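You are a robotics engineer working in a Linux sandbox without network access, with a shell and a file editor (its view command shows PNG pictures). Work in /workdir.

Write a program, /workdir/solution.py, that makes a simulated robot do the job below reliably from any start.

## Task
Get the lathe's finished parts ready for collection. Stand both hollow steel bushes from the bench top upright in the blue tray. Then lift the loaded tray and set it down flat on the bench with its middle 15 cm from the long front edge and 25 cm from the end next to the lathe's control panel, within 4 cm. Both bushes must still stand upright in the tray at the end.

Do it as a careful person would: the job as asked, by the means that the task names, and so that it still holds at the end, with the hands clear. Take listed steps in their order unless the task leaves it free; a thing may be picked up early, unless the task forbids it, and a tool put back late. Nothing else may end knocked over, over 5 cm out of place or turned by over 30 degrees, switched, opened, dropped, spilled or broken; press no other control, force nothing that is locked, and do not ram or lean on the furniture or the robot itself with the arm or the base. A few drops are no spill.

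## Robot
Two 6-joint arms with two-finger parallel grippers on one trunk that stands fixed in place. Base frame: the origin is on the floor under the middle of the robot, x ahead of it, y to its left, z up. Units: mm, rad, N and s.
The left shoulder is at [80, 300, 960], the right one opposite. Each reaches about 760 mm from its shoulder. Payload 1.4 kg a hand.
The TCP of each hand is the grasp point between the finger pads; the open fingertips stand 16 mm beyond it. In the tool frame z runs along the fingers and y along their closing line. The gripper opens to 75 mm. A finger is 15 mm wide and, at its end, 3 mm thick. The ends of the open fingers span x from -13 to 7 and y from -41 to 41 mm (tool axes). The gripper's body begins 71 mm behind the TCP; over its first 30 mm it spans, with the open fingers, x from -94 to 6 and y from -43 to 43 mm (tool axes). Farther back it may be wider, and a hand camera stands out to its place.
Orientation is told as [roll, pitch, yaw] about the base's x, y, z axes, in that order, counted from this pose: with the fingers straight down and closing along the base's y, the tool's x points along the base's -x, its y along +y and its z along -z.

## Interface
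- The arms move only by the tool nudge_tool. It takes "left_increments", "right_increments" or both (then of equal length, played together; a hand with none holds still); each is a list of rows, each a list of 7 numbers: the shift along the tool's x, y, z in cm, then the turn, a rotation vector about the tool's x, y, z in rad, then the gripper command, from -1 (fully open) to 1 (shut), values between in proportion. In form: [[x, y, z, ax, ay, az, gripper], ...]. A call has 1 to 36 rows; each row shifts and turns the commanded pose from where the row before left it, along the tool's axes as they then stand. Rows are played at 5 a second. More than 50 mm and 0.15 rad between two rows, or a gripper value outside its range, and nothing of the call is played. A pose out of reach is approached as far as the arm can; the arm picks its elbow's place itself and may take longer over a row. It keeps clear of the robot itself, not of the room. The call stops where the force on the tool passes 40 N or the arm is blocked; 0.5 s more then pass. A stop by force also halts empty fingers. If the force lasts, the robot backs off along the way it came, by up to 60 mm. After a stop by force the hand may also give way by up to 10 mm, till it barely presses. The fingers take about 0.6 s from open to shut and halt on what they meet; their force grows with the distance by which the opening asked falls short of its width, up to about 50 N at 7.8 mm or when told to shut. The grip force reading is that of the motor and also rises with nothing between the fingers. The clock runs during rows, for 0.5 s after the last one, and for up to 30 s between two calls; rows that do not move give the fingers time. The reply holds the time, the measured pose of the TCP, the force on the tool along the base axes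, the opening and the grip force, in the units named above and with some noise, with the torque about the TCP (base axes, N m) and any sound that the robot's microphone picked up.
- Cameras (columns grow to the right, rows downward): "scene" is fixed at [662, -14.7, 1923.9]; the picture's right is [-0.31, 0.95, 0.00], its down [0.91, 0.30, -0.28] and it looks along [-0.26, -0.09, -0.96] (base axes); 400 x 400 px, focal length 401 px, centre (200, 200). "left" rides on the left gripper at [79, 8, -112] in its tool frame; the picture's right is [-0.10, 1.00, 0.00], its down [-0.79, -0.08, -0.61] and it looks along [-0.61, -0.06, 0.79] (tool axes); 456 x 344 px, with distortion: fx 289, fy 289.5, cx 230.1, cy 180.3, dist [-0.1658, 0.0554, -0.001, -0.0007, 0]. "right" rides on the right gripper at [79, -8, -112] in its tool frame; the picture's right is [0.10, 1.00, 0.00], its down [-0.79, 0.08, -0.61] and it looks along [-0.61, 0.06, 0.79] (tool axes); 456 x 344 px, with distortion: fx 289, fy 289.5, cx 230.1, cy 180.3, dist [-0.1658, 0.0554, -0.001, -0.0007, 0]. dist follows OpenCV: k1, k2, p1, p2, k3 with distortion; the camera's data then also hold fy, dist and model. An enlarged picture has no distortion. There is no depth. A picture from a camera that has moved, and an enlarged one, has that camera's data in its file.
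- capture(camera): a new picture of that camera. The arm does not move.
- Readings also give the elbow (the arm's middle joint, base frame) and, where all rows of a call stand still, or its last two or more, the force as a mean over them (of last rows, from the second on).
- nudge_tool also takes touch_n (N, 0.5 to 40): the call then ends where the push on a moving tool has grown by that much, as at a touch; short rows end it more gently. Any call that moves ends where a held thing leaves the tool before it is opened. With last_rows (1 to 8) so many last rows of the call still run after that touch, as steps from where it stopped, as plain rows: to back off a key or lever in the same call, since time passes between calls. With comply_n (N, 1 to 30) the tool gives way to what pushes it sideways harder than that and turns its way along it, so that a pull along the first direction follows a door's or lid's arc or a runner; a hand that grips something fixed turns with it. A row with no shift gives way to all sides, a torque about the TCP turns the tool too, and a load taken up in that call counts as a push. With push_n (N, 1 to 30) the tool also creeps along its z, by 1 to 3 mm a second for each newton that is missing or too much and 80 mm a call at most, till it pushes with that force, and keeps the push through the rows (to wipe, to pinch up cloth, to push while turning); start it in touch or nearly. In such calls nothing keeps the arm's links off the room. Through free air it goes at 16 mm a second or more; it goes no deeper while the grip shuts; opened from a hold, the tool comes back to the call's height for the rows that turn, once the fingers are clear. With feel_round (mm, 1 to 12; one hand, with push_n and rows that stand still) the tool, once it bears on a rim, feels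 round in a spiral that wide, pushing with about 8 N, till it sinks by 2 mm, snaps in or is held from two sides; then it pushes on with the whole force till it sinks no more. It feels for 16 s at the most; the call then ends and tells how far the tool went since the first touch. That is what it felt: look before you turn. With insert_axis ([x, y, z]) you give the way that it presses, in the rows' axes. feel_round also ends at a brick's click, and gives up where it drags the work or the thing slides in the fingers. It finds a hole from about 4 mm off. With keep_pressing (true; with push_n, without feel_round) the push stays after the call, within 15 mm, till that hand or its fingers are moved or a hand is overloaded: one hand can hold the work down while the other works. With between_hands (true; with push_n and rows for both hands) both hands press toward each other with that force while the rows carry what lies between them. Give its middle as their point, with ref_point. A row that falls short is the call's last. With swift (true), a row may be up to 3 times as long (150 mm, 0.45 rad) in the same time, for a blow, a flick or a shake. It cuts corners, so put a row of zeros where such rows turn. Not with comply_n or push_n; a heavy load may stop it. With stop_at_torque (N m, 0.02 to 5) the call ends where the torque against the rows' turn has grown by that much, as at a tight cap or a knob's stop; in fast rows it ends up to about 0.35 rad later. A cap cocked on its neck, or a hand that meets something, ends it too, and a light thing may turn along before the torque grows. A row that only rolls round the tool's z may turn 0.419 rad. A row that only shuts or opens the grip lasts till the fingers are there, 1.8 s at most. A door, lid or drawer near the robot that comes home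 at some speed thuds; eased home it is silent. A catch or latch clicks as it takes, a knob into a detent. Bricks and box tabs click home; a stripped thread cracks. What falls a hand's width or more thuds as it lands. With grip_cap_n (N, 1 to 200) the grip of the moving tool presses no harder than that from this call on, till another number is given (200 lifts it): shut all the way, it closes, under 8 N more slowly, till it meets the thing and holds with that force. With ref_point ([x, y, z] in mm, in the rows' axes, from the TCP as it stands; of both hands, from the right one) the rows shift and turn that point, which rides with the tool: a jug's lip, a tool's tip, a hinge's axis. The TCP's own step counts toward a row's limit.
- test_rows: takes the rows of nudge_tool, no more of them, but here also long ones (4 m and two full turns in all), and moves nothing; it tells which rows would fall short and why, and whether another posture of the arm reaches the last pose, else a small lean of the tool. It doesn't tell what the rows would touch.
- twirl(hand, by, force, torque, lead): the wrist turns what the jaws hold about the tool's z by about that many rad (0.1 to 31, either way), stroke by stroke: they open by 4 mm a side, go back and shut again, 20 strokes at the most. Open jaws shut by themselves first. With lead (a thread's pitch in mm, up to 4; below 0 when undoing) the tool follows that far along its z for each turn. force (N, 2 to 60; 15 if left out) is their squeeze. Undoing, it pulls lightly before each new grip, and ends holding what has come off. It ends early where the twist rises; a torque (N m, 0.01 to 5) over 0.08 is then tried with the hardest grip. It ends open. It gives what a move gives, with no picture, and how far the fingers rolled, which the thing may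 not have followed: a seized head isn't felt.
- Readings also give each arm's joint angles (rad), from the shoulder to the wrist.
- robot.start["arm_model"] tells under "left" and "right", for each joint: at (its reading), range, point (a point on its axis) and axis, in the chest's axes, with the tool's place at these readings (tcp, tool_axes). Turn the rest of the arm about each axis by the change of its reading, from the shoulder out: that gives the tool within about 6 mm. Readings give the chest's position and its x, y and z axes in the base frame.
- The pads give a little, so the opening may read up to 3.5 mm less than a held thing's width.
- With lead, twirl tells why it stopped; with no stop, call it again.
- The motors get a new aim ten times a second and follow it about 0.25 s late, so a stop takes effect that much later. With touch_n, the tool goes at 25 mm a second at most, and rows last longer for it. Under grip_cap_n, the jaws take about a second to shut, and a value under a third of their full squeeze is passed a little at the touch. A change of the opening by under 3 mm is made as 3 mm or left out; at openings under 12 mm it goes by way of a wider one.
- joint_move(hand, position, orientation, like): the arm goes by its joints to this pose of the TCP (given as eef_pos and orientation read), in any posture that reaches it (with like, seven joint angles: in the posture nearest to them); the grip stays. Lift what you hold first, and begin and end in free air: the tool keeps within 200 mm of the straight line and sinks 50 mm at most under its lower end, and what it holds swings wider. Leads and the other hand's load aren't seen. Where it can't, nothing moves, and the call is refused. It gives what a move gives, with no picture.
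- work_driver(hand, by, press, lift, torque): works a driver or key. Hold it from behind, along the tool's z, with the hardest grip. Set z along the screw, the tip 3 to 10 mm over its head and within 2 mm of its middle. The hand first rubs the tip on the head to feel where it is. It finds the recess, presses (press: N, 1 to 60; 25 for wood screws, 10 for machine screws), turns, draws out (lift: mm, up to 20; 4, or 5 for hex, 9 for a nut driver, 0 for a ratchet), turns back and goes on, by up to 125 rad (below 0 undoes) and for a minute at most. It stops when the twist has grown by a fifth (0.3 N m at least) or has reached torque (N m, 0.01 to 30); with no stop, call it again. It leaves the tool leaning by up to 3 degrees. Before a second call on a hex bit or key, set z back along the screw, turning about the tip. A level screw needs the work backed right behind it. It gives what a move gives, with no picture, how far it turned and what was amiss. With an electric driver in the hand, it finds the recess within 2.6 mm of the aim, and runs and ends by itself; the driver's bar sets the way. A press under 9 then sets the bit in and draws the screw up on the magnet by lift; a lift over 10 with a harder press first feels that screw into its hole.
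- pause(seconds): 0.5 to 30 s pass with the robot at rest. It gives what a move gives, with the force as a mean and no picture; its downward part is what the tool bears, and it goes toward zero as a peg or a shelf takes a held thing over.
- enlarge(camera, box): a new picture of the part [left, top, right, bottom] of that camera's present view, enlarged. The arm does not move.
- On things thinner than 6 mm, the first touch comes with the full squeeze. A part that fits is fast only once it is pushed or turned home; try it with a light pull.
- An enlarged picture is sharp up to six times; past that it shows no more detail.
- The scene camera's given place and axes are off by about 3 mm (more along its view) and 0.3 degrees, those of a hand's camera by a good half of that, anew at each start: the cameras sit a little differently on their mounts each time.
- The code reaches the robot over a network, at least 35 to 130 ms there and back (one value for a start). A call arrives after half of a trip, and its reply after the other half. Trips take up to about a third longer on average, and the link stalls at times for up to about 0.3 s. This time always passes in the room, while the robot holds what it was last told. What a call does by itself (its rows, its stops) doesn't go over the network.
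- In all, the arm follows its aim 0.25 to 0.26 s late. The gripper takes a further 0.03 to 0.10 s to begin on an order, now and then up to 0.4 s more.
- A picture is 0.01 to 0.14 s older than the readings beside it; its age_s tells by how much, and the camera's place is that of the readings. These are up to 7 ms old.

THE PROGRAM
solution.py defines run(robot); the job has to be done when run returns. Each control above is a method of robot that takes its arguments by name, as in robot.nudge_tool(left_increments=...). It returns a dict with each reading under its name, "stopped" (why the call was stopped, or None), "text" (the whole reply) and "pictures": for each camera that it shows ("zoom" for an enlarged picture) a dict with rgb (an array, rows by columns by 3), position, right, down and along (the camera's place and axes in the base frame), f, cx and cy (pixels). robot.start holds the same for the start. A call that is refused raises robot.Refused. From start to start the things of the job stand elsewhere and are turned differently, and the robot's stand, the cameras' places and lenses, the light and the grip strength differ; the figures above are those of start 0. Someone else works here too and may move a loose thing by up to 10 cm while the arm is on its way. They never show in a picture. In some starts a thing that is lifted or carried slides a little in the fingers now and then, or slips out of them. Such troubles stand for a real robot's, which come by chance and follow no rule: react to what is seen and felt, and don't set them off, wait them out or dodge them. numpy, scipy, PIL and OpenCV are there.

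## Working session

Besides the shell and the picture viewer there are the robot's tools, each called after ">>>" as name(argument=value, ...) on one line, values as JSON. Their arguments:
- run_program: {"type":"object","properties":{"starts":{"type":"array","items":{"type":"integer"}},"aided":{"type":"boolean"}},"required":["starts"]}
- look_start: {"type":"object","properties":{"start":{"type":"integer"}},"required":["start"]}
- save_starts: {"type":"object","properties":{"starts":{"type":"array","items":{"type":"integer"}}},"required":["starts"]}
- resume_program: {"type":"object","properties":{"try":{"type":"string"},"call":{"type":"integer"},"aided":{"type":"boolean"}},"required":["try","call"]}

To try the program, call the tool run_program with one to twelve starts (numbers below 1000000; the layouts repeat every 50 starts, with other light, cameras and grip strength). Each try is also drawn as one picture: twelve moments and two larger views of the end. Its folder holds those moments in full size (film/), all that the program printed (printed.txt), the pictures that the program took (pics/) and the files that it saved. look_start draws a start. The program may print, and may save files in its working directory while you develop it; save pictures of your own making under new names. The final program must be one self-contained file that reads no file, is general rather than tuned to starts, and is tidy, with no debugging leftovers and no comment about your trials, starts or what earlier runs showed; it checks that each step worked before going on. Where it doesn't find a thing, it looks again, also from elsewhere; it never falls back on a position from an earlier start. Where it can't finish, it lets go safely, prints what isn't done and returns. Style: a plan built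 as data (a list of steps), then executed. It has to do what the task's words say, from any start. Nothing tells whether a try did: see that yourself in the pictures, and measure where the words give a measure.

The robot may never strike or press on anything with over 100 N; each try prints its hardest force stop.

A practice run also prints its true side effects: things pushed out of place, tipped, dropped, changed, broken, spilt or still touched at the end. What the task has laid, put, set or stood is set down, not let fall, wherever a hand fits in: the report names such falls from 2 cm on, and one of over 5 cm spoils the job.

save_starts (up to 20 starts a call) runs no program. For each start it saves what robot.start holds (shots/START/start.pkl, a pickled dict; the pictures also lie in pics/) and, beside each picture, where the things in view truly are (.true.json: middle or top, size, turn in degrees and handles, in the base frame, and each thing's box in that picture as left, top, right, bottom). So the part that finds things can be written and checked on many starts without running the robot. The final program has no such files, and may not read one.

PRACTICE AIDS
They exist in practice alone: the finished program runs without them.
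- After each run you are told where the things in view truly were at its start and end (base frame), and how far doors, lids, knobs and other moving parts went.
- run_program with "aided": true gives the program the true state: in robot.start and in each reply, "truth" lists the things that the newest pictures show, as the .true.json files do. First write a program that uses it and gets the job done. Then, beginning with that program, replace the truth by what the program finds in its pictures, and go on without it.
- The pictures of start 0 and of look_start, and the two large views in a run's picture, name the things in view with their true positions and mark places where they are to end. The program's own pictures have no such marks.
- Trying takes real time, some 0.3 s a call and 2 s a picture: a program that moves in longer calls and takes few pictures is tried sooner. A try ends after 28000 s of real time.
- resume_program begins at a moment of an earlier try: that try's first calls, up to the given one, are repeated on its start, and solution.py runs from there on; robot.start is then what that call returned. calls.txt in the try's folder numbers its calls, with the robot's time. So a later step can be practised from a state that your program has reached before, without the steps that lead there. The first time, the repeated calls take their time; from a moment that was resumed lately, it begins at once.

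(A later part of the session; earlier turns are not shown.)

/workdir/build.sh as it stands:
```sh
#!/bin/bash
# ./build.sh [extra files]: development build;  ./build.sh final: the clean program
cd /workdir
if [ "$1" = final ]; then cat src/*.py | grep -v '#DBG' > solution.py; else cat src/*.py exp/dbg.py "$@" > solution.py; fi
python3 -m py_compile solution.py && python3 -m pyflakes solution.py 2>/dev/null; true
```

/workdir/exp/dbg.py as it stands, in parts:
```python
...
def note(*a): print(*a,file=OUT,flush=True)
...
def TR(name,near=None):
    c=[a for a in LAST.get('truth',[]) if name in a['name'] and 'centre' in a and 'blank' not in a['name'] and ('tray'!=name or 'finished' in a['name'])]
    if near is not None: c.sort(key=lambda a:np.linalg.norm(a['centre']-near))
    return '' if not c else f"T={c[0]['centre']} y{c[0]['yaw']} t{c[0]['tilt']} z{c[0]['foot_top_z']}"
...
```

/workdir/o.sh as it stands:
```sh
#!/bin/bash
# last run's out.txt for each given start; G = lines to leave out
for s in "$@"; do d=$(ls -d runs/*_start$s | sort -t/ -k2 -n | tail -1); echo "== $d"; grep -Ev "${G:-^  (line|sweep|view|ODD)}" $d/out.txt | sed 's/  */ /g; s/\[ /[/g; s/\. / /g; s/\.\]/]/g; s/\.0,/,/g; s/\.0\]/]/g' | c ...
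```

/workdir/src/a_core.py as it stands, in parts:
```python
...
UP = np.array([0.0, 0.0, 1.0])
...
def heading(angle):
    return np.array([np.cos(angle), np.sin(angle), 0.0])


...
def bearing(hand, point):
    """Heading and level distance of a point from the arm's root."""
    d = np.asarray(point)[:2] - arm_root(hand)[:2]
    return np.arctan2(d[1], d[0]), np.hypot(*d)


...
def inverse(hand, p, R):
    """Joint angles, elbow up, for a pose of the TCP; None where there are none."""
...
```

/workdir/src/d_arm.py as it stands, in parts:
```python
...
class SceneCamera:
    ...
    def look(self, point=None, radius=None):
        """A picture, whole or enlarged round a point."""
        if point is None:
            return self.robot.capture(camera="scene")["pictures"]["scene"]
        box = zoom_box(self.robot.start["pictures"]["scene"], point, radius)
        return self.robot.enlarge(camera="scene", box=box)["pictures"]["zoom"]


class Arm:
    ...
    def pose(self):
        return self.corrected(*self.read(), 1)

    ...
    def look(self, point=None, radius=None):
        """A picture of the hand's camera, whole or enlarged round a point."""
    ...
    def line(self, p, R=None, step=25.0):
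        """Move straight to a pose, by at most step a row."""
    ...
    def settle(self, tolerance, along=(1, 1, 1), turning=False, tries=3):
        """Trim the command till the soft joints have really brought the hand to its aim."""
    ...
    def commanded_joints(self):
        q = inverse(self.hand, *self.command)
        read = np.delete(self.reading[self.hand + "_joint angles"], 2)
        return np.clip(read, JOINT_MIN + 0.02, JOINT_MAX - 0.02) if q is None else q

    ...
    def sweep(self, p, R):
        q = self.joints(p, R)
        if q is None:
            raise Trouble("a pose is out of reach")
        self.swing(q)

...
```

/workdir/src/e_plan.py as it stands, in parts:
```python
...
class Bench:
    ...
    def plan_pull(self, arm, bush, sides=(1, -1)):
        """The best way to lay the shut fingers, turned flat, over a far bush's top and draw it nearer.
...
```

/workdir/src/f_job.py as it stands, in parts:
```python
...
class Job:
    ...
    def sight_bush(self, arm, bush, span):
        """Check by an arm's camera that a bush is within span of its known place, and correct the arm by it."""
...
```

>>> run_program(starts=[204,213,223,231,216,220,224,226,230,232,241,221])

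```text
start 204: the program ran to its end; ended at 157 s after 120 calls; force stops 0; side effects: none; picture: runs/023_start204/film.png
truly, at the start (base frame, mm): turned bush middle [499.0, -232.0, 900.0], turned 156.0 degrees; finished parts tray top [416.0, -66.0, 882.0], turned -88.0 degrees; coolant-wet bush middle [738.0, 62.0, 900.0], turned -165.0 degrees; finished parts tray middle [416.0, -66.0, 894.0], turned -88.0 degrees; hex key set middle [613.0, -210.0, 894.0], turned -75.0 degrees; marker pen middle [613.0, -80.0, 889.0], turned -20.0 degrees
truly, at the end (base frame, mm): turned bush middle [464.0, 114.0, 904.0], turned -157.0 degrees; finished parts tray top [492.0, 185.0, 882.0], turned -88.0 degrees; coolant-wet bush middle [462.0, 255.0, 904.0], turned -114.0 degrees; finished parts tray middle [492.0, 185.0, 894.0], turned -88.0 degrees; inspection bench top [690.0, -360.0, 880.0], turned -90.0 degrees; steel blank middle [432.0, -880.0, 914.0], turned -90.0 degrees
truly, parts that move: calliper sliding jaw slides from 0 (shut) to 150 (open) mm: -0 at the start, -0 to -0 on the way, -0 at the end
Trouble: the bush is no longer where it was
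Trouble: the bush is no longer where it was
Done.

start 213: the program ran to its end; ended at 322 s after 194 calls; force stops 0; side effects: none; picture: runs/023_start213/film.png
truly, at the start (base frame, mm): turned bush middle [558.0, -323.0, 900.0], turned 87.0 degrees; finished parts tray top [588.0, -109.0, 882.0], turned -99.0 degrees; coolant-wet bush middle [751.0, -11.0, 900.0], turned 102.0 degrees; finished parts tray middle [588.0, -109.0, 894.0], turned -99.0 degrees; inspection bench top [740.0, -410.0, 880.0], turned -90.0 degrees
truly, at the end (base frame, mm): turned bush middle [486.0, 87.0, 904.0], turned 68.0 degrees; finished parts tray top [531.0, 145.0, 882.0], turned -102.0 degrees; coolant-wet bush middle [512.0, 219.0, 904.0], turned 142.0 degrees; finished parts tray middle [531.0, 145.0, 894.0], turned -102.0 degrees; inspection bench top [740.0, -410.0, 880.0], turned -90.0 degrees
truly, parts that move: comparator plunger slides from 0 (shut) to 7 (open) mm: -0 at the start, -0 to -0 on the way, -0 at the end; calliper sliding jaw slides from 0 (shut) to 150 (open) mm: -0 at the start, -0 to -0 on the way, -0 at the end
Done.

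start 223: the program ran to its end; ended at 478 s after 364 calls; force stops 0; side effects: none; picture: runs/023_start223/film.png
truly, at the start (base frame, mm): turned bush middle [535.0, -259.0, 900.0], turned -155.0 degrees; finished parts tray top [514.0, 46.0, 882.0], turned 18.0 degrees; coolant-wet bush middle [780.0, 154.0, 900.0], turned 51.0 degrees; finished parts tray middle [514.0, 46.0, 894.0], turned 18.0 degrees; inspection bench top [690.0, -260.0, 880.0], turned -90.0 degrees; parts scale tare button middle [644.0, -395.0, 899.0], slid to -0.0 (shut 0.0, open 2.0); batch card middle [650.0, -520.0, 881.0], turned -86.0 degrees; parts scale middle [730.0, -340.0, 889.0], turned -90.0 degrees
truly, at the end (base frame, mm): turned bush middle [413.0, 335.0, 904.0], turned -87.0 degrees; finished parts tray top [479.0, 298.0, 882.0], turned 0.0 degrees; coolant-wet bush middle [554.0, 328.0, 904.0], turned -95.0 degrees; finished parts tray middle [479.0, 298.0, 894.0], turned 0.0 degrees; inspection bench top [690.0, -260.0, 880.0], turned -90.0 degrees; steel blank middle [432.0, -860.0, 914.0], turned -90.0 degrees; blank tray middle [470.0, -860.0, 894.0], turned -90.0 degrees
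truly, parts that move: parts scale tare button slides from 0 (shut) to 2 (open) mm: -0 at the start, -0 to -0 on the way, -0 at the end; comparator plunger slides from 0 (shut) to 7 (open) mm: -0 at the start, -0 to -0 on the way, -0 at the end; calliper sliding jaw slides from 0 (shut) to 150 (open) mm: -0 at the start, -0 to -0 on the way, -0 at the end
Trouble: stopped in row 1 (left hand): the held thing left the tool; the commanded pose is now the measured one
Trouble: the bush is no longer where it was
Trouble: the tray is no longer where it was
Done.

start 231: the program ran to its end; ended at 1561 s after 890 calls; force stops 0; side effects: none; picture: runs/023_start231/film.png
truly, at the start (base frame, mm): turned bush middle [411.0, -210.0, 900.0], turned 123.0 degrees; finished parts tray top [504.0, -10.0, 882.0], turned -90.0 degrees; coolant-wet bush middle [812.0, 129.0, 900.0], turned 95.0 degrees; finished parts tray middle [504.0, -10.0, 894.0], turned -90.0 degrees; inspection bench top [740.0, -310.0, 880.0], turned -90.0 degrees; hex key set middle [674.0, -160.0, 894.0], turned -75.0 degrees
truly, at the end (base frame, mm): turned bush middle [411.0, -210.0, 900.0], turned 123.0 degrees; finished parts tray top [504.0, -10.0, 882.0], turned -90.0 degrees; coolant-wet bush middle [812.0, 129.0, 900.0], turned 95.0 degrees; finished parts tray middle [504.0, -10.0, 894.0], turned -90.0 degrees; inspection bench top [740.0, -310.0, 880.0], turned -90.0 degrees; steel blank middle [482.0, -830.0, 914.0], turned -90.0 degrees
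truly, parts that move: comparator plunger slides from 0 (shut) to 7 (open) mm: -0 at the start, -0 to -0 on the way, -0 at the end; calliper sliding jaw slides from 0 (shut) to 150 (open) mm: -0 at the start, -0 to -0 on the way, -0 at the end
Trouble: stopped in row 3 (left hand): the arm was blocked; the commanded pose is now the measured one
Trouble: stopped in row 13 (left hand): the arm was blocked; the commanded pose is now the measured one
Trouble: stopped in row 13 (left hand): the arm was blocked; the commanded pose is now the measured one
Not done: stand the first bush in the tray; stand the second bush in the tray; lift the loaded tray to its place

start 216: the program ran to its end; ended at 183 s after 137 calls; force stops 0; side effects: none; picture: runs/023_start216/film.png
truly, at the start (base frame, mm): turned bush middle [505.0, -358.0, 900.0], turned 108.0 degrees; finished parts tray top [502.0, -131.0, 882.0], turned 98.0 degrees; coolant-wet bush middle [695.0, 12.0, 900.0], turned -19.0 degrees; finished parts tray middle [502.0, -131.0, 894.0], turned 98.0 degrees
truly, at the end (base frame, mm): turned bush middle [500.0, 72.0, 904.0], turned 113.0 degrees; finished parts tray top [528.0, 143.0, 882.0], turned 93.0 degrees; coolant-wet bush middle [492.0, 207.0, 904.0], turned 8.0 degrees; finished parts tray middle [528.0, 143.0, 894.0], turned 93.0 degrees; inspection bench top [740.0, -410.0, 880.0], turned -90.0 degrees
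truly, parts that move: parts scale tare button slides from 0 (shut) to 2 (open) mm: -0 at the start, -0 to -0 on the way, -0 at the end; comparator plunger slides from 0 (shut) to 7 (open) mm: -0 at the start, -0 to -0 on the way, -0 at the end
Trouble: the bush is no longer where it was
Done.

start 220: the program ran to its end; ended at 232 s after 160 calls; force stops 0; side effects: none; picture: runs/023_start220/film.png
truly, at the start (base frame, mm): turned bush middle [694.0, -309.0, 900.0], turned -109.0 degrees; finished parts tray top [448.0, -101.0, 882.0], turned -162.0 degrees; coolant-wet bush middle [744.0, 41.0, 900.0], turned 4.0 degrees; finished parts tray middle [448.0, -101.0, 894.0], turned -162.0 degrees; inspection bench top [690.0, -360.0, 880.0], turned -90.0 degrees; parts scale tare button middle [644.0, -495.0, 899.0], slid to -0.0 (shut 0.0, open 2.0); hex key set middle [737.0, -210.0, 894.0], turned -75.0 degrees; parts scale middle [730.0, -440.0, 889.0], turned -90.0 degrees
truly, at the end (base frame, mm): turned bush middle [554.0, 241.0, 904.0], turned -75.0 degrees; finished parts tray top [481.0, 199.0, 882.0], turned -177.0 degrees; coolant-wet bush middle [410.0, 223.0, 904.0], turned -71.0 degrees; finished parts tray middle [481.0, 199.0, 894.0], turned -177.0 degrees; inspection bench top [690.0, -360.0, 880.0], turned -90.0 degrees; steel blank middle [432.0, -880.0, 914.0], turned -90.0 degrees
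truly, parts that move: parts scale tare button slides from 0 (shut) to 2 (open) mm: -0 at the start, -0 to -0 on the way, -0 at the end; comparator plunger slides from 0 (shut) to 7 (open) mm: -0 at the start, -0 to -0 on the way, -0 at the end; calliper sliding jaw slides from 0 (shut) to 150 (open) mm: -0 at the start, -0 to -0 on the way, -0 at the end
Done.

start 224: the program ran to its end; ended at 217 s after 159 calls; force stops 0; side effects: none; picture: runs/023_start224/film.png
truly, at the start (base frame, mm): turned bush middle [446.0, -365.0, 900.0], turned 170.0 degrees; finished parts tray top [490.0, -104.0, 882.0], turned -90.0 degrees; coolant-wet bush middle [730.0, 49.0, 900.0], turned 98.0 degrees; finished parts tray middle [490.0, -104.0, 894.0], turned -90.0 degrees; inspection bench top [690.0, -360.0, 880.0], turned -90.0 degrees; batch card middle [650.0, -620.0, 881.0], turned -86.0 degrees; steel blank middle [432.0, -880.0, 914.0], turned -90.0 degrees; steel blank middle [508.0, -880.0, 914.0], turned -90.0 degrees; steel blank middle [432.0, -960.0, 914.0], turned -90.0 degrees; parts scale middle [730.0, -440.0, 889.0], turned -90.0 degrees; blank tray middle [470.0, -960.0, 894.0], turned -90.0 degrees
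truly, at the end (base frame, mm): turned bush middle [446.0, 131.0, 904.0], turned 168.0 degrees; finished parts tray top [475.0, 197.0, 882.0], turned -90.0 degrees; coolant-wet bush middle [438.0, 261.0, 904.0], turned 122.0 degrees; finished parts tray middle [475.0, 197.0, 894.0], turned -90.0 degrees; inspection bench top [690.0, -360.0, 880.0], turned -90.0 degrees; steel blank middle [432.0, -880.0, 914.0], turned -90.0 degrees
truly, parts that move: comparator plunger slides from 0 (shut) to 7 (open) mm: -0 at the start, -0 to -0 on the way, -0 at the end; calliper sliding jaw slides from 0 (shut) to 150 (open) mm: -0 at the start, -0 to -0 on the way, -0 at the end; parts scale tare button slides from 0 (shut) to 2 (open) mm: -0 at the start, -0 to -0 on the way, -0 at the end
Trouble: the bush is no longer where it was
Done.

start 226: the program ran to its end; ended at 192 s after 142 calls; force stops 0; side effects: none; picture: runs/023_start226/film.png
truly, at the start (base frame, mm): turned bush middle [595.0, -297.0, 900.0], turned 5.0 degrees; finished parts tray top [490.0, -7.0, 882.0], turned -90.0 degrees; coolant-wet bush middle [768.0, 126.0, 900.0], turned -122.0 degrees; finished parts tray middle [490.0, -7.0, 894.0], turned -90.0 degrees; inspection bench top [690.0, -360.0, 880.0], turned -90.0 degrees; hex key set middle [660.0, -157.0, 894.0], turned -75.0 degrees; parts scale middle [730.0, -440.0, 889.0], turned -90.0 degrees
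truly, at the end (base frame, mm): turned bush middle [449.0, 125.0, 904.0], turned -2.0 degrees; finished parts tray top [481.0, 191.0, 882.0], turned -90.0 degrees; coolant-wet bush middle [449.0, 258.0, 904.0], turned -97.0 degrees; finished parts tray middle [481.0, 191.0, 894.0], turned -90.0 degrees; inspection bench top [690.0, -360.0, 880.0], turned -90.0 degrees; steel blank middle [432.0, -880.0, 914.0], turned -90.0 degrees
truly, parts that move: comparator plunger slides from 0 (shut) to 7 (open) mm: -0 at the start, -0 to -0 on the way, -0 at the end; calliper sliding jaw slides from 0 (shut) to 150 (open) mm: -0 at the start, -0 to -0 on the way, -0 at the end
Done.

start 230: the program ran to its end; ended at 192 s after 134 calls; force stops 0; side effects: none; picture: runs/023_start230/film.png
truly, at the start (base frame, mm): turned bush middle [380.0, -223.0, 900.0], turned 0.0 degrees; finished parts tray top [490.0, -64.0, 882.0], turned -90.0 degrees; coolant-wet bush middle [739.0, 79.0, 900.0], turned 159.0 degrees; finished parts tray middle [490.0, -64.0, 894.0], turned -90.0 degrees; inspection bench top [690.0, -410.0, 880.0], turned -90.0 degrees; hex key set middle [660.0, -214.0, 894.0], turned -75.0 degrees; marker pen middle [660.0, -84.0, 889.0], turned -20.0 degrees
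truly, at the end (base frame, mm): turned bush middle [447.0, 79.0, 904.0], turned -32.0 degrees; finished parts tray top [479.0, 146.0, 882.0], turned -90.0 degrees; coolant-wet bush middle [442.0, 208.0, 904.0], turned -174.0 degrees; finished parts tray middle [479.0, 146.0, 894.0], turned -90.0 degrees; inspection bench top [690.0, -410.0, 880.0], turned -90.0 degrees
truly, parts that move: comparator plunger slides from 0 (shut) to 7 (open) mm: -0 at the start, -0 to -0 on the way, -0 at the end; calliper sliding jaw slides from 0 (shut) to 150 (open) mm: -0 at the start, -0 to -0 on the way, -0 at the end
Done.

start 232: the program ran to its end; ended at 224 s after 155 calls; force stops 0; side effects: none; picture: runs/023_start232/film.png
truly, at the start (base frame, mm): turned bush middle [476.0, -254.0, 900.0], turned -32.0 degrees; finished parts tray top [501.0, 28.0, 882.0], turned -103.0 degrees; coolant-wet bush middle [782.0, 182.0, 900.0], turned 64.0 degrees; finished parts tray middle [501.0, 28.0, 894.0], turned -103.0 degrees; inspection bench top [740.0, -310.0, 880.0], turned -90.0 degrees; hex key set middle [710.0, -128.0, 894.0], turned -75.0 degrees
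truly, at the end (base frame, mm): turned bush middle [512.0, 177.0, 904.0], turned -42.0 degrees; finished parts tray top [535.0, 246.0, 882.0], turned -83.0 degrees; coolant-wet bush middle [494.0, 311.0, 904.0], turned 84.0 degrees; finished parts tray middle [535.0, 246.0, 894.0], turned -83.0 degrees; inspection bench top [740.0, -310.0, 880.0], turned -90.0 degrees
truly, parts that move: calliper sliding jaw slides from 0 (shut) to 150 (open) mm: -0 at the start, -0 to -0 on the way, -0 at the end; comparator plunger slides from 0 (shut) to 7 (open) mm: -0 at the start, -0 to -0 on the way, -0 at the end
Done.

start 241: the program ran to its end; ended at 216 s after 157 calls; force stops 0; side effects: none; picture: runs/023_start241/film.png
truly, at the start (base frame, mm): turned bush middle [435.0, -349.0, 900.0], turned -17.0 degrees; finished parts tray top [465.0, -174.0, 882.0], turned -85.0 degrees; coolant-wet bush middle [745.0, 42.0, 900.0], turned -77.0 degrees; finished parts tray middle [465.0, -174.0, 894.0], turned -85.0 degrees; inspection bench top [690.0, -460.0, 880.0], turned -90.0 degrees; batch card middle [650.0, -720.0, 881.0], turned -86.0 degrees; parts scale middle [730.0, -540.0, 889.0], turned -90.0 degrees
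truly, at the end (base frame, mm): turned bush middle [449.0, 32.0, 904.0], turned 42.0 degrees; finished parts tray top [476.0, 101.0, 882.0], turned -90.0 degrees; coolant-wet bush middle [451.0, 176.0, 904.0], turned -99.0 degrees; finished parts tray middle [476.0, 101.0, 894.0], turned -90.0 degrees; inspection bench top [690.0, -460.0, 880.0], turned -90.0 degrees
truly, parts that move: comparator plunger slides from 0 (shut) to 7 (open) mm: -0 at the start, -0 to -0 on the way, -0 at the end; calliper sliding jaw slides from 0 (shut) to 150 (open) mm: -0 at the start, -0 to -0 on the way, -0 at the end
Trouble: the bush is no longer where it was
Done.

start 221: the program ran to its end; ended at 262 s after 202 calls; force stops 0; side effects: none; picture: runs/023_start221/film.png
truly, at the start (base frame, mm): turned bush middle [508.0, -174.0, 900.0], turned -79.0 degrees; finished parts tray top [488.0, -10.0, 882.0], turned -90.0 degrees; coolant-wet bush middle [725.0, 219.0, 900.0], turned -77.0 degrees; finished parts tray middle [488.0, -10.0, 894.0], turned -90.0 degrees; hex key set middle [658.0, -160.0, 894.0], turned -75.0 degrees; marker pen middle [658.0, -30.0, 889.0], turned -20.0 degrees
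truly, at the end (base frame, mm): turned bush middle [503.0, 181.0, 904.0], turned -155.0 degrees; finished parts tray top [529.0, 244.0, 882.0], turned -85.0 degrees; coolant-wet bush middle [501.0, 317.0, 904.0], turned -74.0 degrees; finished parts tray middle [529.0, 244.0, 894.0], turned -85.0 degrees; inspection bench top [740.0, -310.0, 880.0], turned -90.0 degrees
truly, parts that move: comparator plunger slides from 0 (shut) to 7 (open) mm: -0 at the start, -0 to -0 on the way, -0 at the end; parts scale tare button slides from 0 (shut) to 2 (open) mm: -0 at the start, -0 to -0 on the way, -0 at the end; calliper sliding jaw slides from 0 (shut) to 150 (open) mm: -0 at the start, -0 to -0 on the way, -0 at the end
Trouble: stopped in row 2 (left hand): the held thing left the tool; the commanded pose is now the measured one
Trouble: the bush is no longer where it was
Trouble: stopped in row 5 (left hand): the held thing left the tool; the commanded pose is now the measured one
Done.
```

```bash
cd /workdir && G='^  (view|tray|bush)|^ODD|^STEP|^PLAN' ./o.sh 231 | sed -n '1,75p' | cut -c1-190; grep -c PULL runs/023_start231/out.txt; grep PULL runs/023_start231/out.txt | cut -c1-120 | head -50 | awk 'NR%5==0'
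```

```text
== runs/023_start231
 sweep left [312.2 299.7 986.2] miss [-1 0.2 2.4] q [0 -0.3 2.1 1 1.6 -0 ]
 sweep left [174.1 544.7 1020 ] miss [1 0.5 1 ] q [-1.1 -0.1 1.8 1.2 1.6 -0 ]
 sweep right [319.2 -298.3 987.4] miss [0.1 -0.2 -0.5] q [0 -0.3 2.1 0.9 1.6 -0 ]
 sweep right [174.1 -544.7 1020 ] miss [0.7 -0.7 0.3] q [-1.1 -0.1 1.8 1.2 1.6 -0 ]
 front 180.0 [382.8 -87.3 880 ] 787.1448585415004
 end [635.3 495 880 ] 397.6010113472561
 goal [533.9 245.3 880 ]
 sweep left [759.6 152.5 970.8] miss [0.7 -2.9 -1.6] q [0.2 1 1.2 -0.4 1.3 -1.6]
 sight bush [8.9 7.2 -30.7] [-0.9 3.7 0 ] 0.38 
 learn left [-9.7 -10 29 ] [0.6 -1.4 0 ]
 line left [764.4 151.4 957.8] miss [1.9 2.2 -3.1] [-0.2 -0.2 -0.2] trim [0 0 0] [0 0 0] q3 1.12
 line left [764.4 151.4 957.8] miss [0.5 0.2 0 ] [-0.1 -0.2 -0.2] trim [1.9 2.2 -3.1] [0 0 0] q3 1.11
 sight bush [1.9 0.6 1.2] [-2.9 0.9 0 ] 0.36 
 learn left [-11.5 -12.1 28 ] [1.8 -1.5 -0 ]
 line left [777.1 148.5 947.8] miss [-1.5 0.5 -4.8] [-0.3 0.6 -0.1] trim [1.9 2.2 -3.1] [0 0 0] q3 0.95
 line left [777.1 148.5 947.8] miss [-1.2 -0 -5.1] [-0.2 0.8 -0.2] trim [0.5 2.6 -7.9] [0 0 0] q3 0.95
 line left [777.1 148.5 947.8] miss [0 -0.4 -0.4] [-0.3 0.7 -0.1] trim [-0.7 2.6 -13 ] [0 0 0] q3 0.97
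 sight bush [1.2 -0.8 1.4] [-1.4 0.6 0 ] 0.39 
 learn left [-12.9 -12.1 26.7] [2.4 -1.6 -0 ]
PULL r 775 cost 75.6 beyond 0 lean 80 [-15.6 3.6 -0 ] [0.2 1.5 0.5 -0.2 1.3 -1.6]
 line left [803.4 142.5 939.8] miss [0.7 -1.2 12.6] [-0.7 -0.2 -0.3] trim [-0.7 2.6 -13 ] [0 0 0] q3 0.53
 line left [803.4 142.5 939.8] miss [0.6 -1.2 11 ] [-0.4 -0.6 -0.2] trim [-0 1.4 -0.4] [0 0 0] q3 0.52
 line left [803.4 142.5 939.8] miss [-0.6 0.2 3.3] [-0.3 -0.5 -0.2] trim [0.6 0.1 10.7] [0 0 0] q3 0.48
 line left [803.4 142.5 911.8] miss [-1.4 0.6 -13.3] [-0.3 -0.1 -0.2] trim [0.6 0.1 10.7] [0 0 0] q3 0.45
 line left [787.8 146 911.8] miss [-3.3 0 -31.5] [1.1 3.8 -0.3] trim [0.6 0.1 10.7] [0 0 0] q3 0.80
 line left [787.8 146 971.8] miss [0 -1.2 7.7] [0.1 -1.5 -0.5] trim [0.6 0.1 10.7] [0 0 0] q3 0.78
 sweep left [803.2 155.4 985.3] miss [0.9 1.8 15 ] q [0.2 1.2 0.8 -0.2 1.3 -1.6]
 sweep left [174.1 544.7 1020 ] miss [-3 -1.9 -1.2] q [-1.1 -0.1 1.8 1.2 1.6 -0 ]
 sweep left [759.6 152.5 970.8] miss [1.5 -3.5 -1.4] q [0.2 1 1.2 -0.4 1.3 -1.6]
 sight bush [4.8 10.6 -28.2] [0 5.1 0 ] 0.40 
 learn left [-6.1 -12.1 25.9] [0.4 -2 0 ]
 line left [764.4 151.4 957.8] miss [1.4 2.3 -3.6] [0 0.2 0.1] trim [0 0 0] [0 0 0] q3 1.14
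 line left [764.4 151.4 957.8] miss [0.3 0.2 0.5] [0 -0.1 0.1] trim [1.4 2.3 -3.6] [0 0 0] q3 1.13
 sight bush [5.4 -2.3 -1.6] [-3.1 0 0 ] 0.36 
 learn left [-11.5 -12.2 28.1] [1.6 -1.8 -0 ]
 line left [777.1 148.5 947.8] miss [-0.9 0.4 -3.4] [-0.5 0.7 -0.2] trim [1.4 2.3 -3.6] [0 0 0] q3 0.95
 sight bush [1.6 -1.1 1.9] [-3.1 0 0 ] 0.34 
 learn left [-13.1 -12.5 26.7] [2.9 -1.5 -0 ]
PULL r 775 cost 75.7 beyond 0 lean 80 [-15.6 3.6 -0 ] [0.2 1.5 0.5 -0.2 1.3 -1.6]
 line left [803.4 142.5 939.8] miss [-0.1 0.2 17.8] [-0.7 -1.6 0.1] trim [1.4 2.3 -3.6] [0 0 0] q3 0.45
 line left [803.4 142.5 939.8] miss [-2.4 1 -10.6] [-0.2 0.4 0.2] trim [1.3 2.5 14.1] [0 0 0] q3 0.43
 line left [803.4 142.5 939.8] miss [0.3 -0.6 -21.4] [-0 1.9 0.3] trim [-1 3.5 3.5] [0 0 0] q3 0.56
 line left [803.4 142.5 939.8] miss [0.1 -0.7 8.1] [-0.3 0.5 0.2] trim [-0.8 3 -17.9] [0 0 0] q3 0.53
 line left [803.4 142.5 911.8] miss [-2.5 -0.7 -5.3] [0.3 1.9 0.4] trim [-0.8 3 -17.9] [0 0 0] q3 0.45
 line left [787.8 146 911.8] miss [-7 -2.1 -45 ] [2.7 9.2 -0.3] trim [-0.8 3 -17.9] [0 0 0] q3 0.78
 line left [787.8 146 971.8] miss [0.7 -2.4 33.7] [0.2 -1.1 -0.3] trim [-0.8 3 -17.9] [0 0 0] q3 0.81
 sweep left [802.8 158.5 986.1] miss [-1.3 -0.2 16.3] q [0.2 1.2 0.8 -0.3 1.3 -1.6]
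 sweep left [174.1 544.7 1020 ] miss [-3.5 -2.5 -0.2] q [-1.1 -0.1 1.8 1.2 1.6 -0 ]
 sweep left [759.6 152.5 970.8] miss [1.4 -1.5 -0.4] q [0.2 1 1.2 -0.4 1.3 -1.6]
 sight bush [9 4.6 -31.2] [-1.1 3.4 0 ] 0.38 
 learn left [-10.1 -7.7 29.7] [0.7 -1.3 0 ]
 line left [764.4 151.4 957.8] miss [1.1 1.6 -2.7] [-0.3 0.1 -0.2] trim [0 0 0] [0 0 0] q3 1.11
 sight bush [1.7 3 1.6] [-3.1 1.1 0 ] 0.35 
 learn left [-11.4 -12.3 28.1] [2.1 -1.4 -0 ]
 line left [777.1 148.5 947.8] miss [0.5 2.1 -6.4] [-0.4 0.6 -0.2] trim [0 0 0] [0 0 0] q3 0.97
 line left [777.1 148.5 947.8] miss [0.2 0.5 1.3] [-0.5 0.1 -0.1] trim [0.5 2.1 -6.4] [0 0 0] q3 0.96
 sight bush [1.4 -0.8 1.3] [-2.3 -0.3 0 ] 0.38 
 learn left [-12.7 -12.5 27.3] [2.9 -1.1 -0 ]
PULL r 775 cost 69.3 beyond 3 lean 84 [-15.6 3.6 -0 ] [0.2 1.5 0.5 -0.3 1.3 -1.5]
 line left [806.2 141.9 938.7] miss [-0.6 -0.5 12.6] [-0.4 -0.4 0.1] trim [0.5 2.1 -6.4] [0 0 0] q3 0.47
 line left [806.2 141.9 938.7] miss [0.1 -0.7 -1.7] [-0.3 0 0.1] trim [-0.1 1.6 6.2] [0 0 0] q3 0.52
 line left [806.2 141.9 910.7] miss [-0.3 -0.7 -6.2] [-0.3 -0.3 0.2] trim [-0.1 1.6 6.2] [0 0 0] q3 0.46
 line left [790.6 145.4 910.7] miss [-3.1 -0.4 -33 ] [0.8 3.5 -0 ] trim [-0.1 1.6 6.2] [0 0 0] q3 0.78
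 line left [790.6 145.4 970.7] miss [-0.2 -1.1 10.9] [-0.1 -1.2 -0.1] trim [-0.1 1.6 6.2] [0 0 0] q3 0.81
 sweep left [805.1 156.8 986.6] miss [-0.4 -0.1 15.2] q [0.2 1.2 0.8 -0.4 1.3 -1.5]
 sweep left [174.1 544.7 1020 ] miss [-4 -3.1 1.7] q [-1.1 -0.1 1.8 1.2 1.6 -0 ]
 sweep left [759.6 152.5 970.8] miss [0.1 -0.8 0.6] q [0.2 1 1.2 -0.4 1.3 -1.6]
 sight bush [8.2 4.8 -30.1] [-1.4 4.6 0 ] 0.37 
 learn left [-9.9 -8 28.2] [0.9 -1.7 0 ]
 line left [764.4 151.4 957.8] miss [0.6 1.6 -2.6] [-0.4 0.1 -0.2] trim [0 0 0] [0 0 0] q3 1.10
 sight bush [2.8 2.1 0.1] [-2.6 0.9 0 ] 0.35 
 learn left [-12.3 -11.7 28.1] [2 -1.8 -0 ]
 line left [777.1 148.5 947.8] miss [0.4 2 -4.7] [-0.4 0.5 -0.1] trim [0 0 0] [0 0 0] q3 0.95
 line left [777.1 148.5 947.8] miss [-1 -0.1 -1 ] [-0.4 0.3 -0.2] trim [0.4 2 -4.7] [0 0 0] q3 0.94
49
PULL r 775 cost 75.6 beyond -0 lean 80 [-15.6   3.6  -0. ] [ 0.2  1.5  0.5 -0.2  1.8  1.6]
PULL r 775 cost 69.0 beyond 3 lean 84 [-15.6   3.6  -0. ] [ 0.2  1.5  0.5 -0.3  1.8  1.6]
PULL r 775 cost 73.4 beyond 3 lean 84 [-15.6   3.6  -0. ] [ 0.2  1.5  0.5 -0.3  1.8  1.6]
PULL r 775 cost 79.4 beyond 0 lean 80 [-15.6   3.6  -0. ] [ 0.2  1.5  0.5 -0.2  1.3 -1.6]
PULL r 775 cost 73.5 beyond 3 lean 84 [-15.6   3.6  -0. ] [ 0.2  1.5  0.5 -0.3  1.3 -1.5]
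PULL r 775 cost 96.2 beyond -3 lean 80 [-15.6   3.6  -0. ] [ 0.2  1.5  0.5 -0.2  1.3 -1.6]
PULL r 775 cost 87.7 beyond 0 lean 82 [-15.6   3.6  -0. ] [ 0.2  1.5  0.5 -0.3  1.3 -1.6]
PULL r 775 cost 79.5 beyond 0 lean 80 [-15.6   3.6  -0. ] [ 0.2  1.5  0.5 -0.2  1.3 -1.6]
PULL r 775 cost 83.5 beyond 0 lean 82 [-15.6   3.6  -0. ] [ 0.2  1.5  0.5 -0.2  1.3 -1.6]
```

View /workdir/runs/023_start231/film.png

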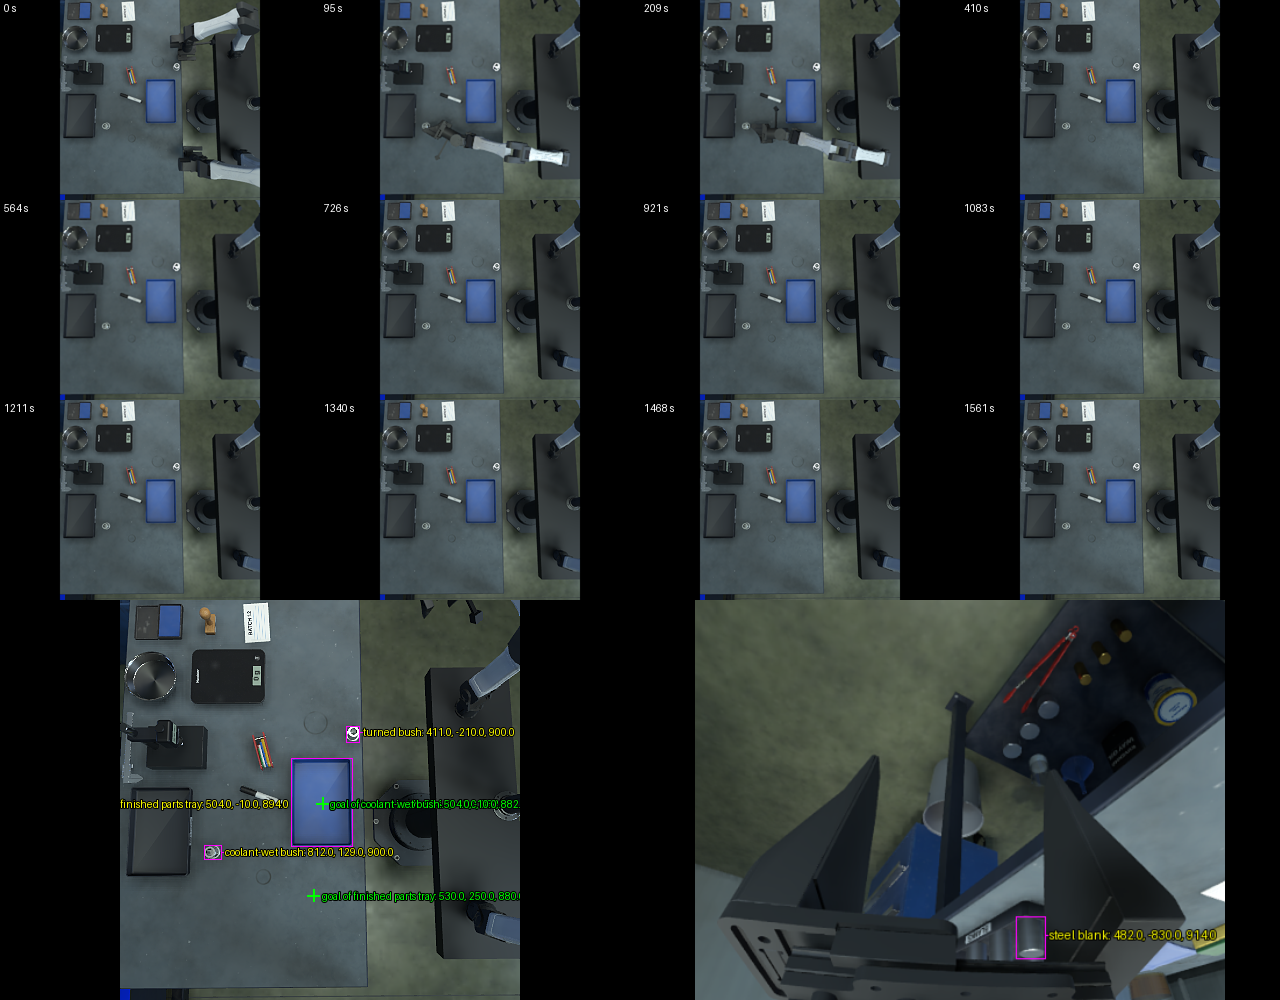

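```bash
cd /workdir && cat pulls.py; python3 pulls.py runs/020_start208 runs/020_start239 runs/020_start243 runs/021_start231 runs/023_start213 runs/023_start223 runs/023_start232 runs/023_start241 runs/023_start220 runs/023_start226 2>&1 | cut -c1-150; ls runs
```

```text
import re,sys,glob,numpy as np
for d in sys.argv[1:]:
    L=open(d+'/out.txt').read().split('\n'); out=[]
    num=lambda s:np.array([float(x) for x in re.findall(r'-?\d+\.?\d*',s)])
    B=[];pend=None
    for l in L:
        if l.startswith('  tray'): cur=[]
        m=re.match(r'  (bush|lying -?\d+) \[(.*?)\] (\d\.\d+)',l)
        if m and float(m[3])>0.42: cur.append(num(m[2]))
        if l.startswith('STEP'):
            if pend and cur:
                far0=max(pend[1],key=lambda b:b[0]); far1=min(cur,key=lambda b:np.linalg.norm(b-far0))
                out.append(pend[0]+'>%.0f'%np.linalg.norm(far1-far0))
            pend=None; B=list(cur)
        m=re.match(r'PULL r (\d+) cost (\S+) beyond (\S+) lean (\d+) \[(.*?)\]',l)
        if m: pend=('r%s b%s l%s s%.0f'%(m[1],m[3],m[4],np.linalg.norm(num(m[5]))),B)
    print(d[5:],' | '.join(out))
020_start208 r770 b21 l80 s32>7 | r763 b21 l72 s60>9 | r755 b24 l72 s60>9 | r746 b24 l70 s60>19 | r727 b24 l66 s60>30 | r697 b24 l60 s60>35 | r662 b24
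020_start239 r784 b21 l80 s32>4 | r780 b21 l80 s32>5 | r775 b21 l78 s32>9 | r767 b21 l72 s60>34 | r733 b24 l64 s60>31 | r702 b24 l60 s60>30 | r674 b24
020_start243 r784 b6 l84 s16>1 | r783 b6 l82 s16>3 | r781 b9 l80 s16>3 | r777 b12 l80 s19>3 | r774 b15 l80 s23>4 | r770 b18 l80 s27>4 | r766 b21 l80 s
021_start231 r775 b3 l82 s16>0
023_start213 r757 b21 l72 s60>3 | r754 b21 l70 s60>11 | r743 b21 l68 s60>18 | r728 b24 l66 s60>33 | r700 b24 l60 s60>31 | r669 b24 l58 s60>42
023_start223 r742 b24 l68 s60>38 | r704 b24 l60 s60>20 | r684 b24 l58 s60>44 | r648 b24 l58 s60>44
023_start232 r733 b24 l64 s60>18 | r715 b24 l62 s60>32 | r683 b24 l58 s60>25
023_start241 r688 b24 l66 s60>35 | r653 b24 l58 s60>38
023_start220 r729 b24 l68 s60>28 | r701 b24 l62 s60>33 | r667 b24 l58 s60>33
023_start226 r730 b24 l66 s60>35 | r696 b24 l58 s60>34
002_start1
005_start39
006_start1
007_start38
008_start13
008_start29
008_start42
009_start13
009_start29
009_start42
010_start15
011_start20
011_start43
012_start43
013_start100
013_start101
013_start139
014_start105
014_start108
014_start113
014_start118
014_start119
014_start122
014_start128
014_start131
014_start135
014_start138
014_start143
014_start147
015_start1
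016_start20
016_start43
017_start1
017_start20
017_start39
017_start43
018_start43
019_start0
019_start11
019_start17
019_start2
019_start28
019_start36
019_start49
019_start7
020_start203
020_start204
020_start208
020_start210
020_start213
020_start223
020_start229
020_start231
020_start234
020_start235
020_start239
020_start243
021_start231
022_start301
022_start311
022_start317
022_start336
023_start204
023_start213
023_start216
023_start220
023_start221
023_start223
023_start224
023_start226
023_start230
023_start231
023_start232
023_start241
```

```bash
cd /workdir && ls runs/023_start231 | head -12; sed -n '14,30p' runs/023_start231/calls.txt | cut -c1-260; grep -A5 "^PULL" runs/020_start243/out.txt | grep -v "^--" | head -24 | cut -c1-170
```

```text
calls.txt
film
film.png
out.txt
pics
printed.txt
solution.py
view01.pkl
view02.pkl
view03.pkl
view04.pkl
view05.pkl
14 21.1 s enlarge
15 23.0 s nudge_tool
16 23.8 s nudge_tool
17 23.9 s enlarge
18 25.4 s nudge_tool
19 26.1 s nudge_tool
20 26.9 s nudge_tool
21 27.0 s enlarge
22 30.3 s nudge_tool
23 31.3 s nudge_tool
24 32.3 s nudge_tool
25 34.0 s nudge_tool
26 37.2 s nudge_tool
27 39.4 s nudge_tool
28 40.1 s nudge_tool
29 45.5 s nudge_tool
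30 45.6 s capture
PULL r 784 cost 90.5 beyond 6 lean 84 [-15.8   2.8  -0. ] [ 0.2  1.6  0.4 -0.3  1.3 -1.6]
  line left [825.4 179.  938.7] miss [ 0.2 -0.7 -0.6] [-0.3 -0.1 -0.1] trim [-0.5 -1.4 -2.7] [0. 0. 0.] q3 0.42
  line left [825.4 179.  910.7] miss [ -1.1   0.6 -14.8] [-0.1  0.9 -0.1] trim [-0.5 -1.4 -2.7] [0. 0. 0.] q3 0.32
  line left [809.6 181.7 910.7] miss [ -0.9  -0.8 -20. ] [ 0.9  3.2 -0.6] trim [-0.5 -1.4 -2.7] [0. 0. 0.] q3 0.76
  line left [809.6 181.7 970.7] miss [ 1.4 -1.3 16.5] [ 0.2 -0.9 -0.5] trim [-0.5 -1.4 -2.7] [0. 0. 0.] q3 0.79
  sweep left [812.4 178.2 990.2] miss [-0.9 -1.6 15.6] q [ 0.2  1.2  0.8 -0.4  1.3 -1.6]
PULL r 783 cost 85.2 beyond 6 lean 82 [-15.8   2.8  -0. ] [ 0.2  1.5  0.4 -0.2  1.3 -1.6]
  line left [824.7 179.1 939.2] miss [-0.1  1.6  9.2] [-0.4 -0.6  0.1] trim [ 1.   0.1 -4.7] [0. 0. 0.] q3 0.30
  line left [824.7 179.1 939.2] miss [-0.2  0.6  4.4] [-0.4 -0.4  0.1] trim [0.9 1.7 4.5] [0. 0. 0.] q3 0.33
  line left [824.7 179.1 939.2] miss [-0.9 -0.2 -9.1] [-0.4  0.4  0. ] trim [0.7 2.3 8.9] [0. 0. 0.] q3 0.33
  line left [824.7 179.1 939.2] miss [ 0.3 -0.6 -0.3] [-0.4  0.   0. ] trim [-0.2  2.2 -0.2] [0. 0. 0.] q3 0.39
  line left [824.7 179.1 911.2] miss [ -1.1   0.  -13.3] [-0.1  1.7  0.1] trim [-0.2  2.2 -0.2] [0. 0. 0.] q3 0.36
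PULL r 781 cost 72.4 beyond 9 lean 80 [-15.8   2.8  -0. ] [ 0.2  1.5  0.3 -0.1  1.3 -1.6]
  line left [824.9 179.4 939.8] miss [ 0.4 -1.1 15.8] [-0.7 -0.9 -0.1] trim [ 0.4 -0.5 -7.3] [0. 0. 0.] q3 0.33
  line left [824.9 179.4 939.8] miss [ 0.1 -1.  -2.4] [-0.6 -0.3 -0. ] trim [ 0.2 -0.5  8.5] [0. 0. 0.] q3 0.33
  line left [824.9 179.4 911.8] miss [ -0.8  -0.4 -14.9] [-0.3  1.5 -0. ] trim [ 0.2 -0.5  8.5] [0. 0. 0.] q3 0.35
  line left [809.1 182.1 911.8] miss [ -3.1  -0.3 -33.1] [0.2 4.9 0.1] trim [ 0.2 -0.5  8.5] [0. 0. 0.] q3 0.74
  line left [809.1 182.1 971.8] miss [ 0.2 -1.   7.8] [-0.8 -0.9 -0.1] trim [ 0.2 -0.5  8.5] [0. 0. 0.] q3 0.72
PULL r 777 cost 60.5 beyond 12 lean 80 [-18.6   3.2  -0. ] [ 0.2  1.5  0.4 -0.1  1.3 -1.6]
  line left [824.8 179.7 939.8] miss [ 2.3 -0.1 25. ] [-0.5 -1.8 -0.1] trim [ -1.4  -1.1 -14.5] [0. 0. 0.] q3 0.40
  line left [824.8 179.7 939.8] miss [-0.  -0.6 -9.4] [-0.2  0.  -0.1] trim [ 0.2 -0.2 10.5] [0. 0. 0.] q3 0.32
  line left [824.8 179.7 939.8] miss [ 0.7 -0.2 -2.2] [-0.2 -0.2 -0.1] trim [ 0.2 -0.9  1.1] [0. 0. 0.] q3 0.37
  line left [824.8 179.7 911.8] miss [ -0.5   0.6 -14.7] [-0.1  0.8 -0. ] trim [ 0.2 -0.9  1.1] [0. 0. 0.] q3 0.35
  line left [806.2 183.  911.8] miss [ -2.5   0.5 -13.4] [0.1 2.8 0. ] trim [ 0.2 -0.9  1.1] [0. 0. 0.] q3 0.78
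```

```bash
cd /workdir && for s in 213 223 232 220; do grep -A7 "^PULL" runs/023_start$s/out.txt | awk '/^PULL/{print substr($0,1,48); n=0} /^  line/{a[++n]=$0} /^  sweep/ && n>2 {for(i=n-2;i<n;i++){s=a[i]; sub(/.*miss/,"",s); sub(/trim.*q3/," q",s); print "      ",s}; n=0}'; done
```

```text
PULL r 757 cost -3.0 beyond 21 lean 72 [-35.   4
        [ -1.3   0.6 -10.5] [0.6 0.6 0.2]  q 0.62
        [1.5 4.6 5.5] [-0.  -1.  -0.1]  q 1.22
PULL r 754 cost -2.7 beyond 21 lean 70 [-35.   4
        [-1.5  1.4 -9.8] [1.1 1.5 0.2]  q 0.67
        [ -2.2   8.8 -12.8] [2.1 3.2 0.4]  q 1.23
PULL r 743 cost -5.2 beyond 21 lean 68 [-26.1  5
        [ -2.6   1.6 -11.3] [ 1.1  1.4 -0. ]  q 0.72
        [-3.2  5.7 -1.4] [1.1 1.9 0.3]  q 1.21
PULL r 728 cost -9.8 beyond 24 lean 66 [-26.8  5
        [-1.8  1.2 -9.7] [1.2 1.7 0. ]  q 0.84
        [ -7.2   6.  -10. ] [1.6 4.1 0.6]  q 1.27
PULL r 700 cost -12.5 beyond 24 lean 60 [-36.9  
        [-1.7  1.3 -8.4] [ 0.9  1.2 -0.1]  q 1.02
        [-6.2  6.8 -9.4] [1.2 3.3 0.3]  q 1.42
PULL r 669 cost -26.5 beyond 24 lean 58 [-37.4  
        [-3.   2.  -5.5] [0.6 0.9 0.4]  q 1.14
        [-8.6 10.6 -8.6] [1.7 3.  0.5]  q 1.49
PULL r 742 cost -10.1 beyond 24 lean 68 [-58.8  
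        [ -4.8  -0.2 -10.6] [0.4 1.1 0.2]  q 0.72
        [ -9.    0.1 -11.9] [1. 3. 0.]  q 1.32
PULL r 704 cost -12.8 beyond 24 lean 60 [-58.8  
PULL r 684 cost -12.8 beyond 24 lean 58 [-60.   
        [-3.6  1.1 -8.1] [0.6 1.4 0.1]  q 1.03
        [-12.4   0.  -11.5] [ 0.6  3.7 -0.1]  q 1.47
PULL r 648 cost -12.1 beyond 24 lean 58 [-32.9  
        [-2.  -0.1 -3.8] [ 0.3  0.5 -0.1]  q 1.20
        [-7.5  6.8 -1.8] [0.6 1.7 0.7]  q 1.53
PULL r 733 cost -12.3 beyond 24 lean 64 [-59.2  
        [-1.3  2.5 -9.7] [-0.1  2.  -0. ]  q 0.93
        [-6.5  2.7 -7.6] [ 0.8  3.4 -0.1]  q 1.43
PULL r 715 cost -12.8 beyond 24 lean 62 [-59.2  
        [ -2.9  -0.4 -10.1] [ 0.3  1.9 -0.2]  q 0.98
        [ -9.    1.2 -12.5] [ 0.7  3.7 -0. ]  q 1.45
PULL r 683 cost -12.8 beyond 24 lean 58 [-59.2  
        [-2.2  0.4 -6. ] [0.  0.6 0.4]  q 1.11
        [-12.4   2.   -8. ] [0.3 2.7 0.3]  q 1.52
PULL r 729 cost -11.1 beyond 24 lean 68 [-56.3  
PULL r 701 cost -13.4 beyond 24 lean 62 [-56.3  
        [-2.1  1.7 -9.9] [ 0.6  1.5 -0.2]  q 1.01
        [-9.5  3.8 -9.3] [1.  3.3 0.1]  q 1.47
PULL r 667 cost -11.5 beyond 24 lean 58 [-56.4  
        [ 1.   2.8 -9.5] [ 0.7  0.7 -0.2]  q 1.16
        [-6.9  3.4 -8.7] [0.9 2.4 0. ]  q 1.57
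```

```bash
cd /workdir && cat > exp/pullx.py <<'E'
VAR=[(14,35),(30,35),(45,35),(30,50),(45,50),(30,35),(45,35),(45,20)]; K=[0]
def pull_x(self,bush,pull):
    press,sink=VAR[K[0]%len(VAR)]; K[0]+=1
    arm=pull.arm; out=heading(bearing(arm.hand,bush.middle)[0]); arm.opening=0.0
    arm.sweep(bush.middle+pull.offset-60*out+45*UP,pull.axes)
    for span,back,up in ((34,55,32),(10,42,22)):
        self.sight_bush(arm,bush,span); arm.line(bush.middle+pull.offset-back*out+up*UP,step=10); arm.settle(4)
    self.sight_bush(arm,bush,10)
    pull=self.bench.plan_pull(arm,bush,[pull.side])
    note("PULL r %.0f cost %.1f beyond %.0f lean %.0f" % (bearing(arm.hand, bush.foot)[1], pull.cost, (pull.offset + 16 * pull.axes[:, 2]) @ out, np.degrees(np.arccos(-pull.axes[2, 2]))), pull.stroke,'press',press,'sink',sink)
    arm.line(bush.middle+pull.offset+14*UP,pull.axes,step=8); arm.settle(4)
    def st(tag):
        v=arm.look(bush.middle,60); p,R=arm.pose(); q=np.delete(arm.reading[arm.hand+'_joint angles'],2)
        note('  X',tag,'tip',(p+16*R[:,2]-bush.middle)@np.array([out,np.cross(UP,out),UP]).T,'F',np.array(arm.reading[arm.hand+'_contact_force']),'dq',np.degrees(q-inverse(arm.hand,*arm.command))[1:4],TR('bush',bush.middle)[:40])
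    st('hover')
    arm.line(bush.middle+pull.offset-press*UP,step=5); st('press')
    sink*=np.interp(arm.commanded_joints()[2],(0.5,0.9),(1,0.3))
    a=arm.aim[0]
    arm.line(a+pull.stroke*0.4-sink*UP*0.7,step=5); st('mid')
    arm.line(a+pull.stroke-sink*UP,step=5); st('end')
    arm.line(a+pull.stroke+(60+press)*UP,step=8); st('up')
Job.pull_nearer=pull_x
ROUNDS=9
E
./build.sh exp/pullx.py
```

```text
(no output)
```

>>> run_program(starts=[231], aided=true)

```text
start 231: the program ran to its end; ended at 259 s after 173 calls; force stops 0; side effects: none; picture: runs/024_start231/film.png
truly, at the start (base frame, mm): turned bush middle [411.0, -210.0, 900.0], turned 123.0 degrees; finished parts tray top [504.0, -10.0, 882.0], turned -90.0 degrees; coolant-wet bush middle [812.0, 129.0, 900.0], turned 95.0 degrees; finished parts tray middle [504.0, -10.0, 894.0], turned -90.0 degrees; inspection bench top [740.0, -310.0, 880.0], turned -90.0 degrees; hex key set middle [674.0, -160.0, 894.0], turned -75.0 degrees
truly, at the end (base frame, mm): turned bush middle [411.0, -210.0, 900.0], turned 123.0 degrees; finished parts tray top [504.0, -10.0, 882.0], turned -90.0 degrees; coolant-wet bush middle [812.0, 129.0, 900.0], turned 95.0 degrees; finished parts tray middle [504.0, -10.0, 894.0], turned -90.0 degrees; inspection bench top [740.0, -310.0, 880.0], turned -90.0 degrees; steel blank middle [482.0, -830.0, 914.0], turned -90.0 degrees
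truly, parts that move: comparator plunger slides from 0 (shut) to 7 (open) mm: -0 at the start, -0 to -0 on the way, -0 at the end; calliper sliding jaw slides from 0 (shut) to 150 (open) mm: -0 at the start, -0 to -0 on the way, -0 at the end
Trouble: a pose is out of reach
Trouble: a pose is out of reach
Trouble: stopped in row 11 (left hand): the arm was blocked; the commanded pose is now the measured one
Trouble: a pose is out of reach
Trouble: a pose is out of reach
Not done: stand the first bush in the tray; stand the second bush in the tray; lift the loaded tray to its place
```

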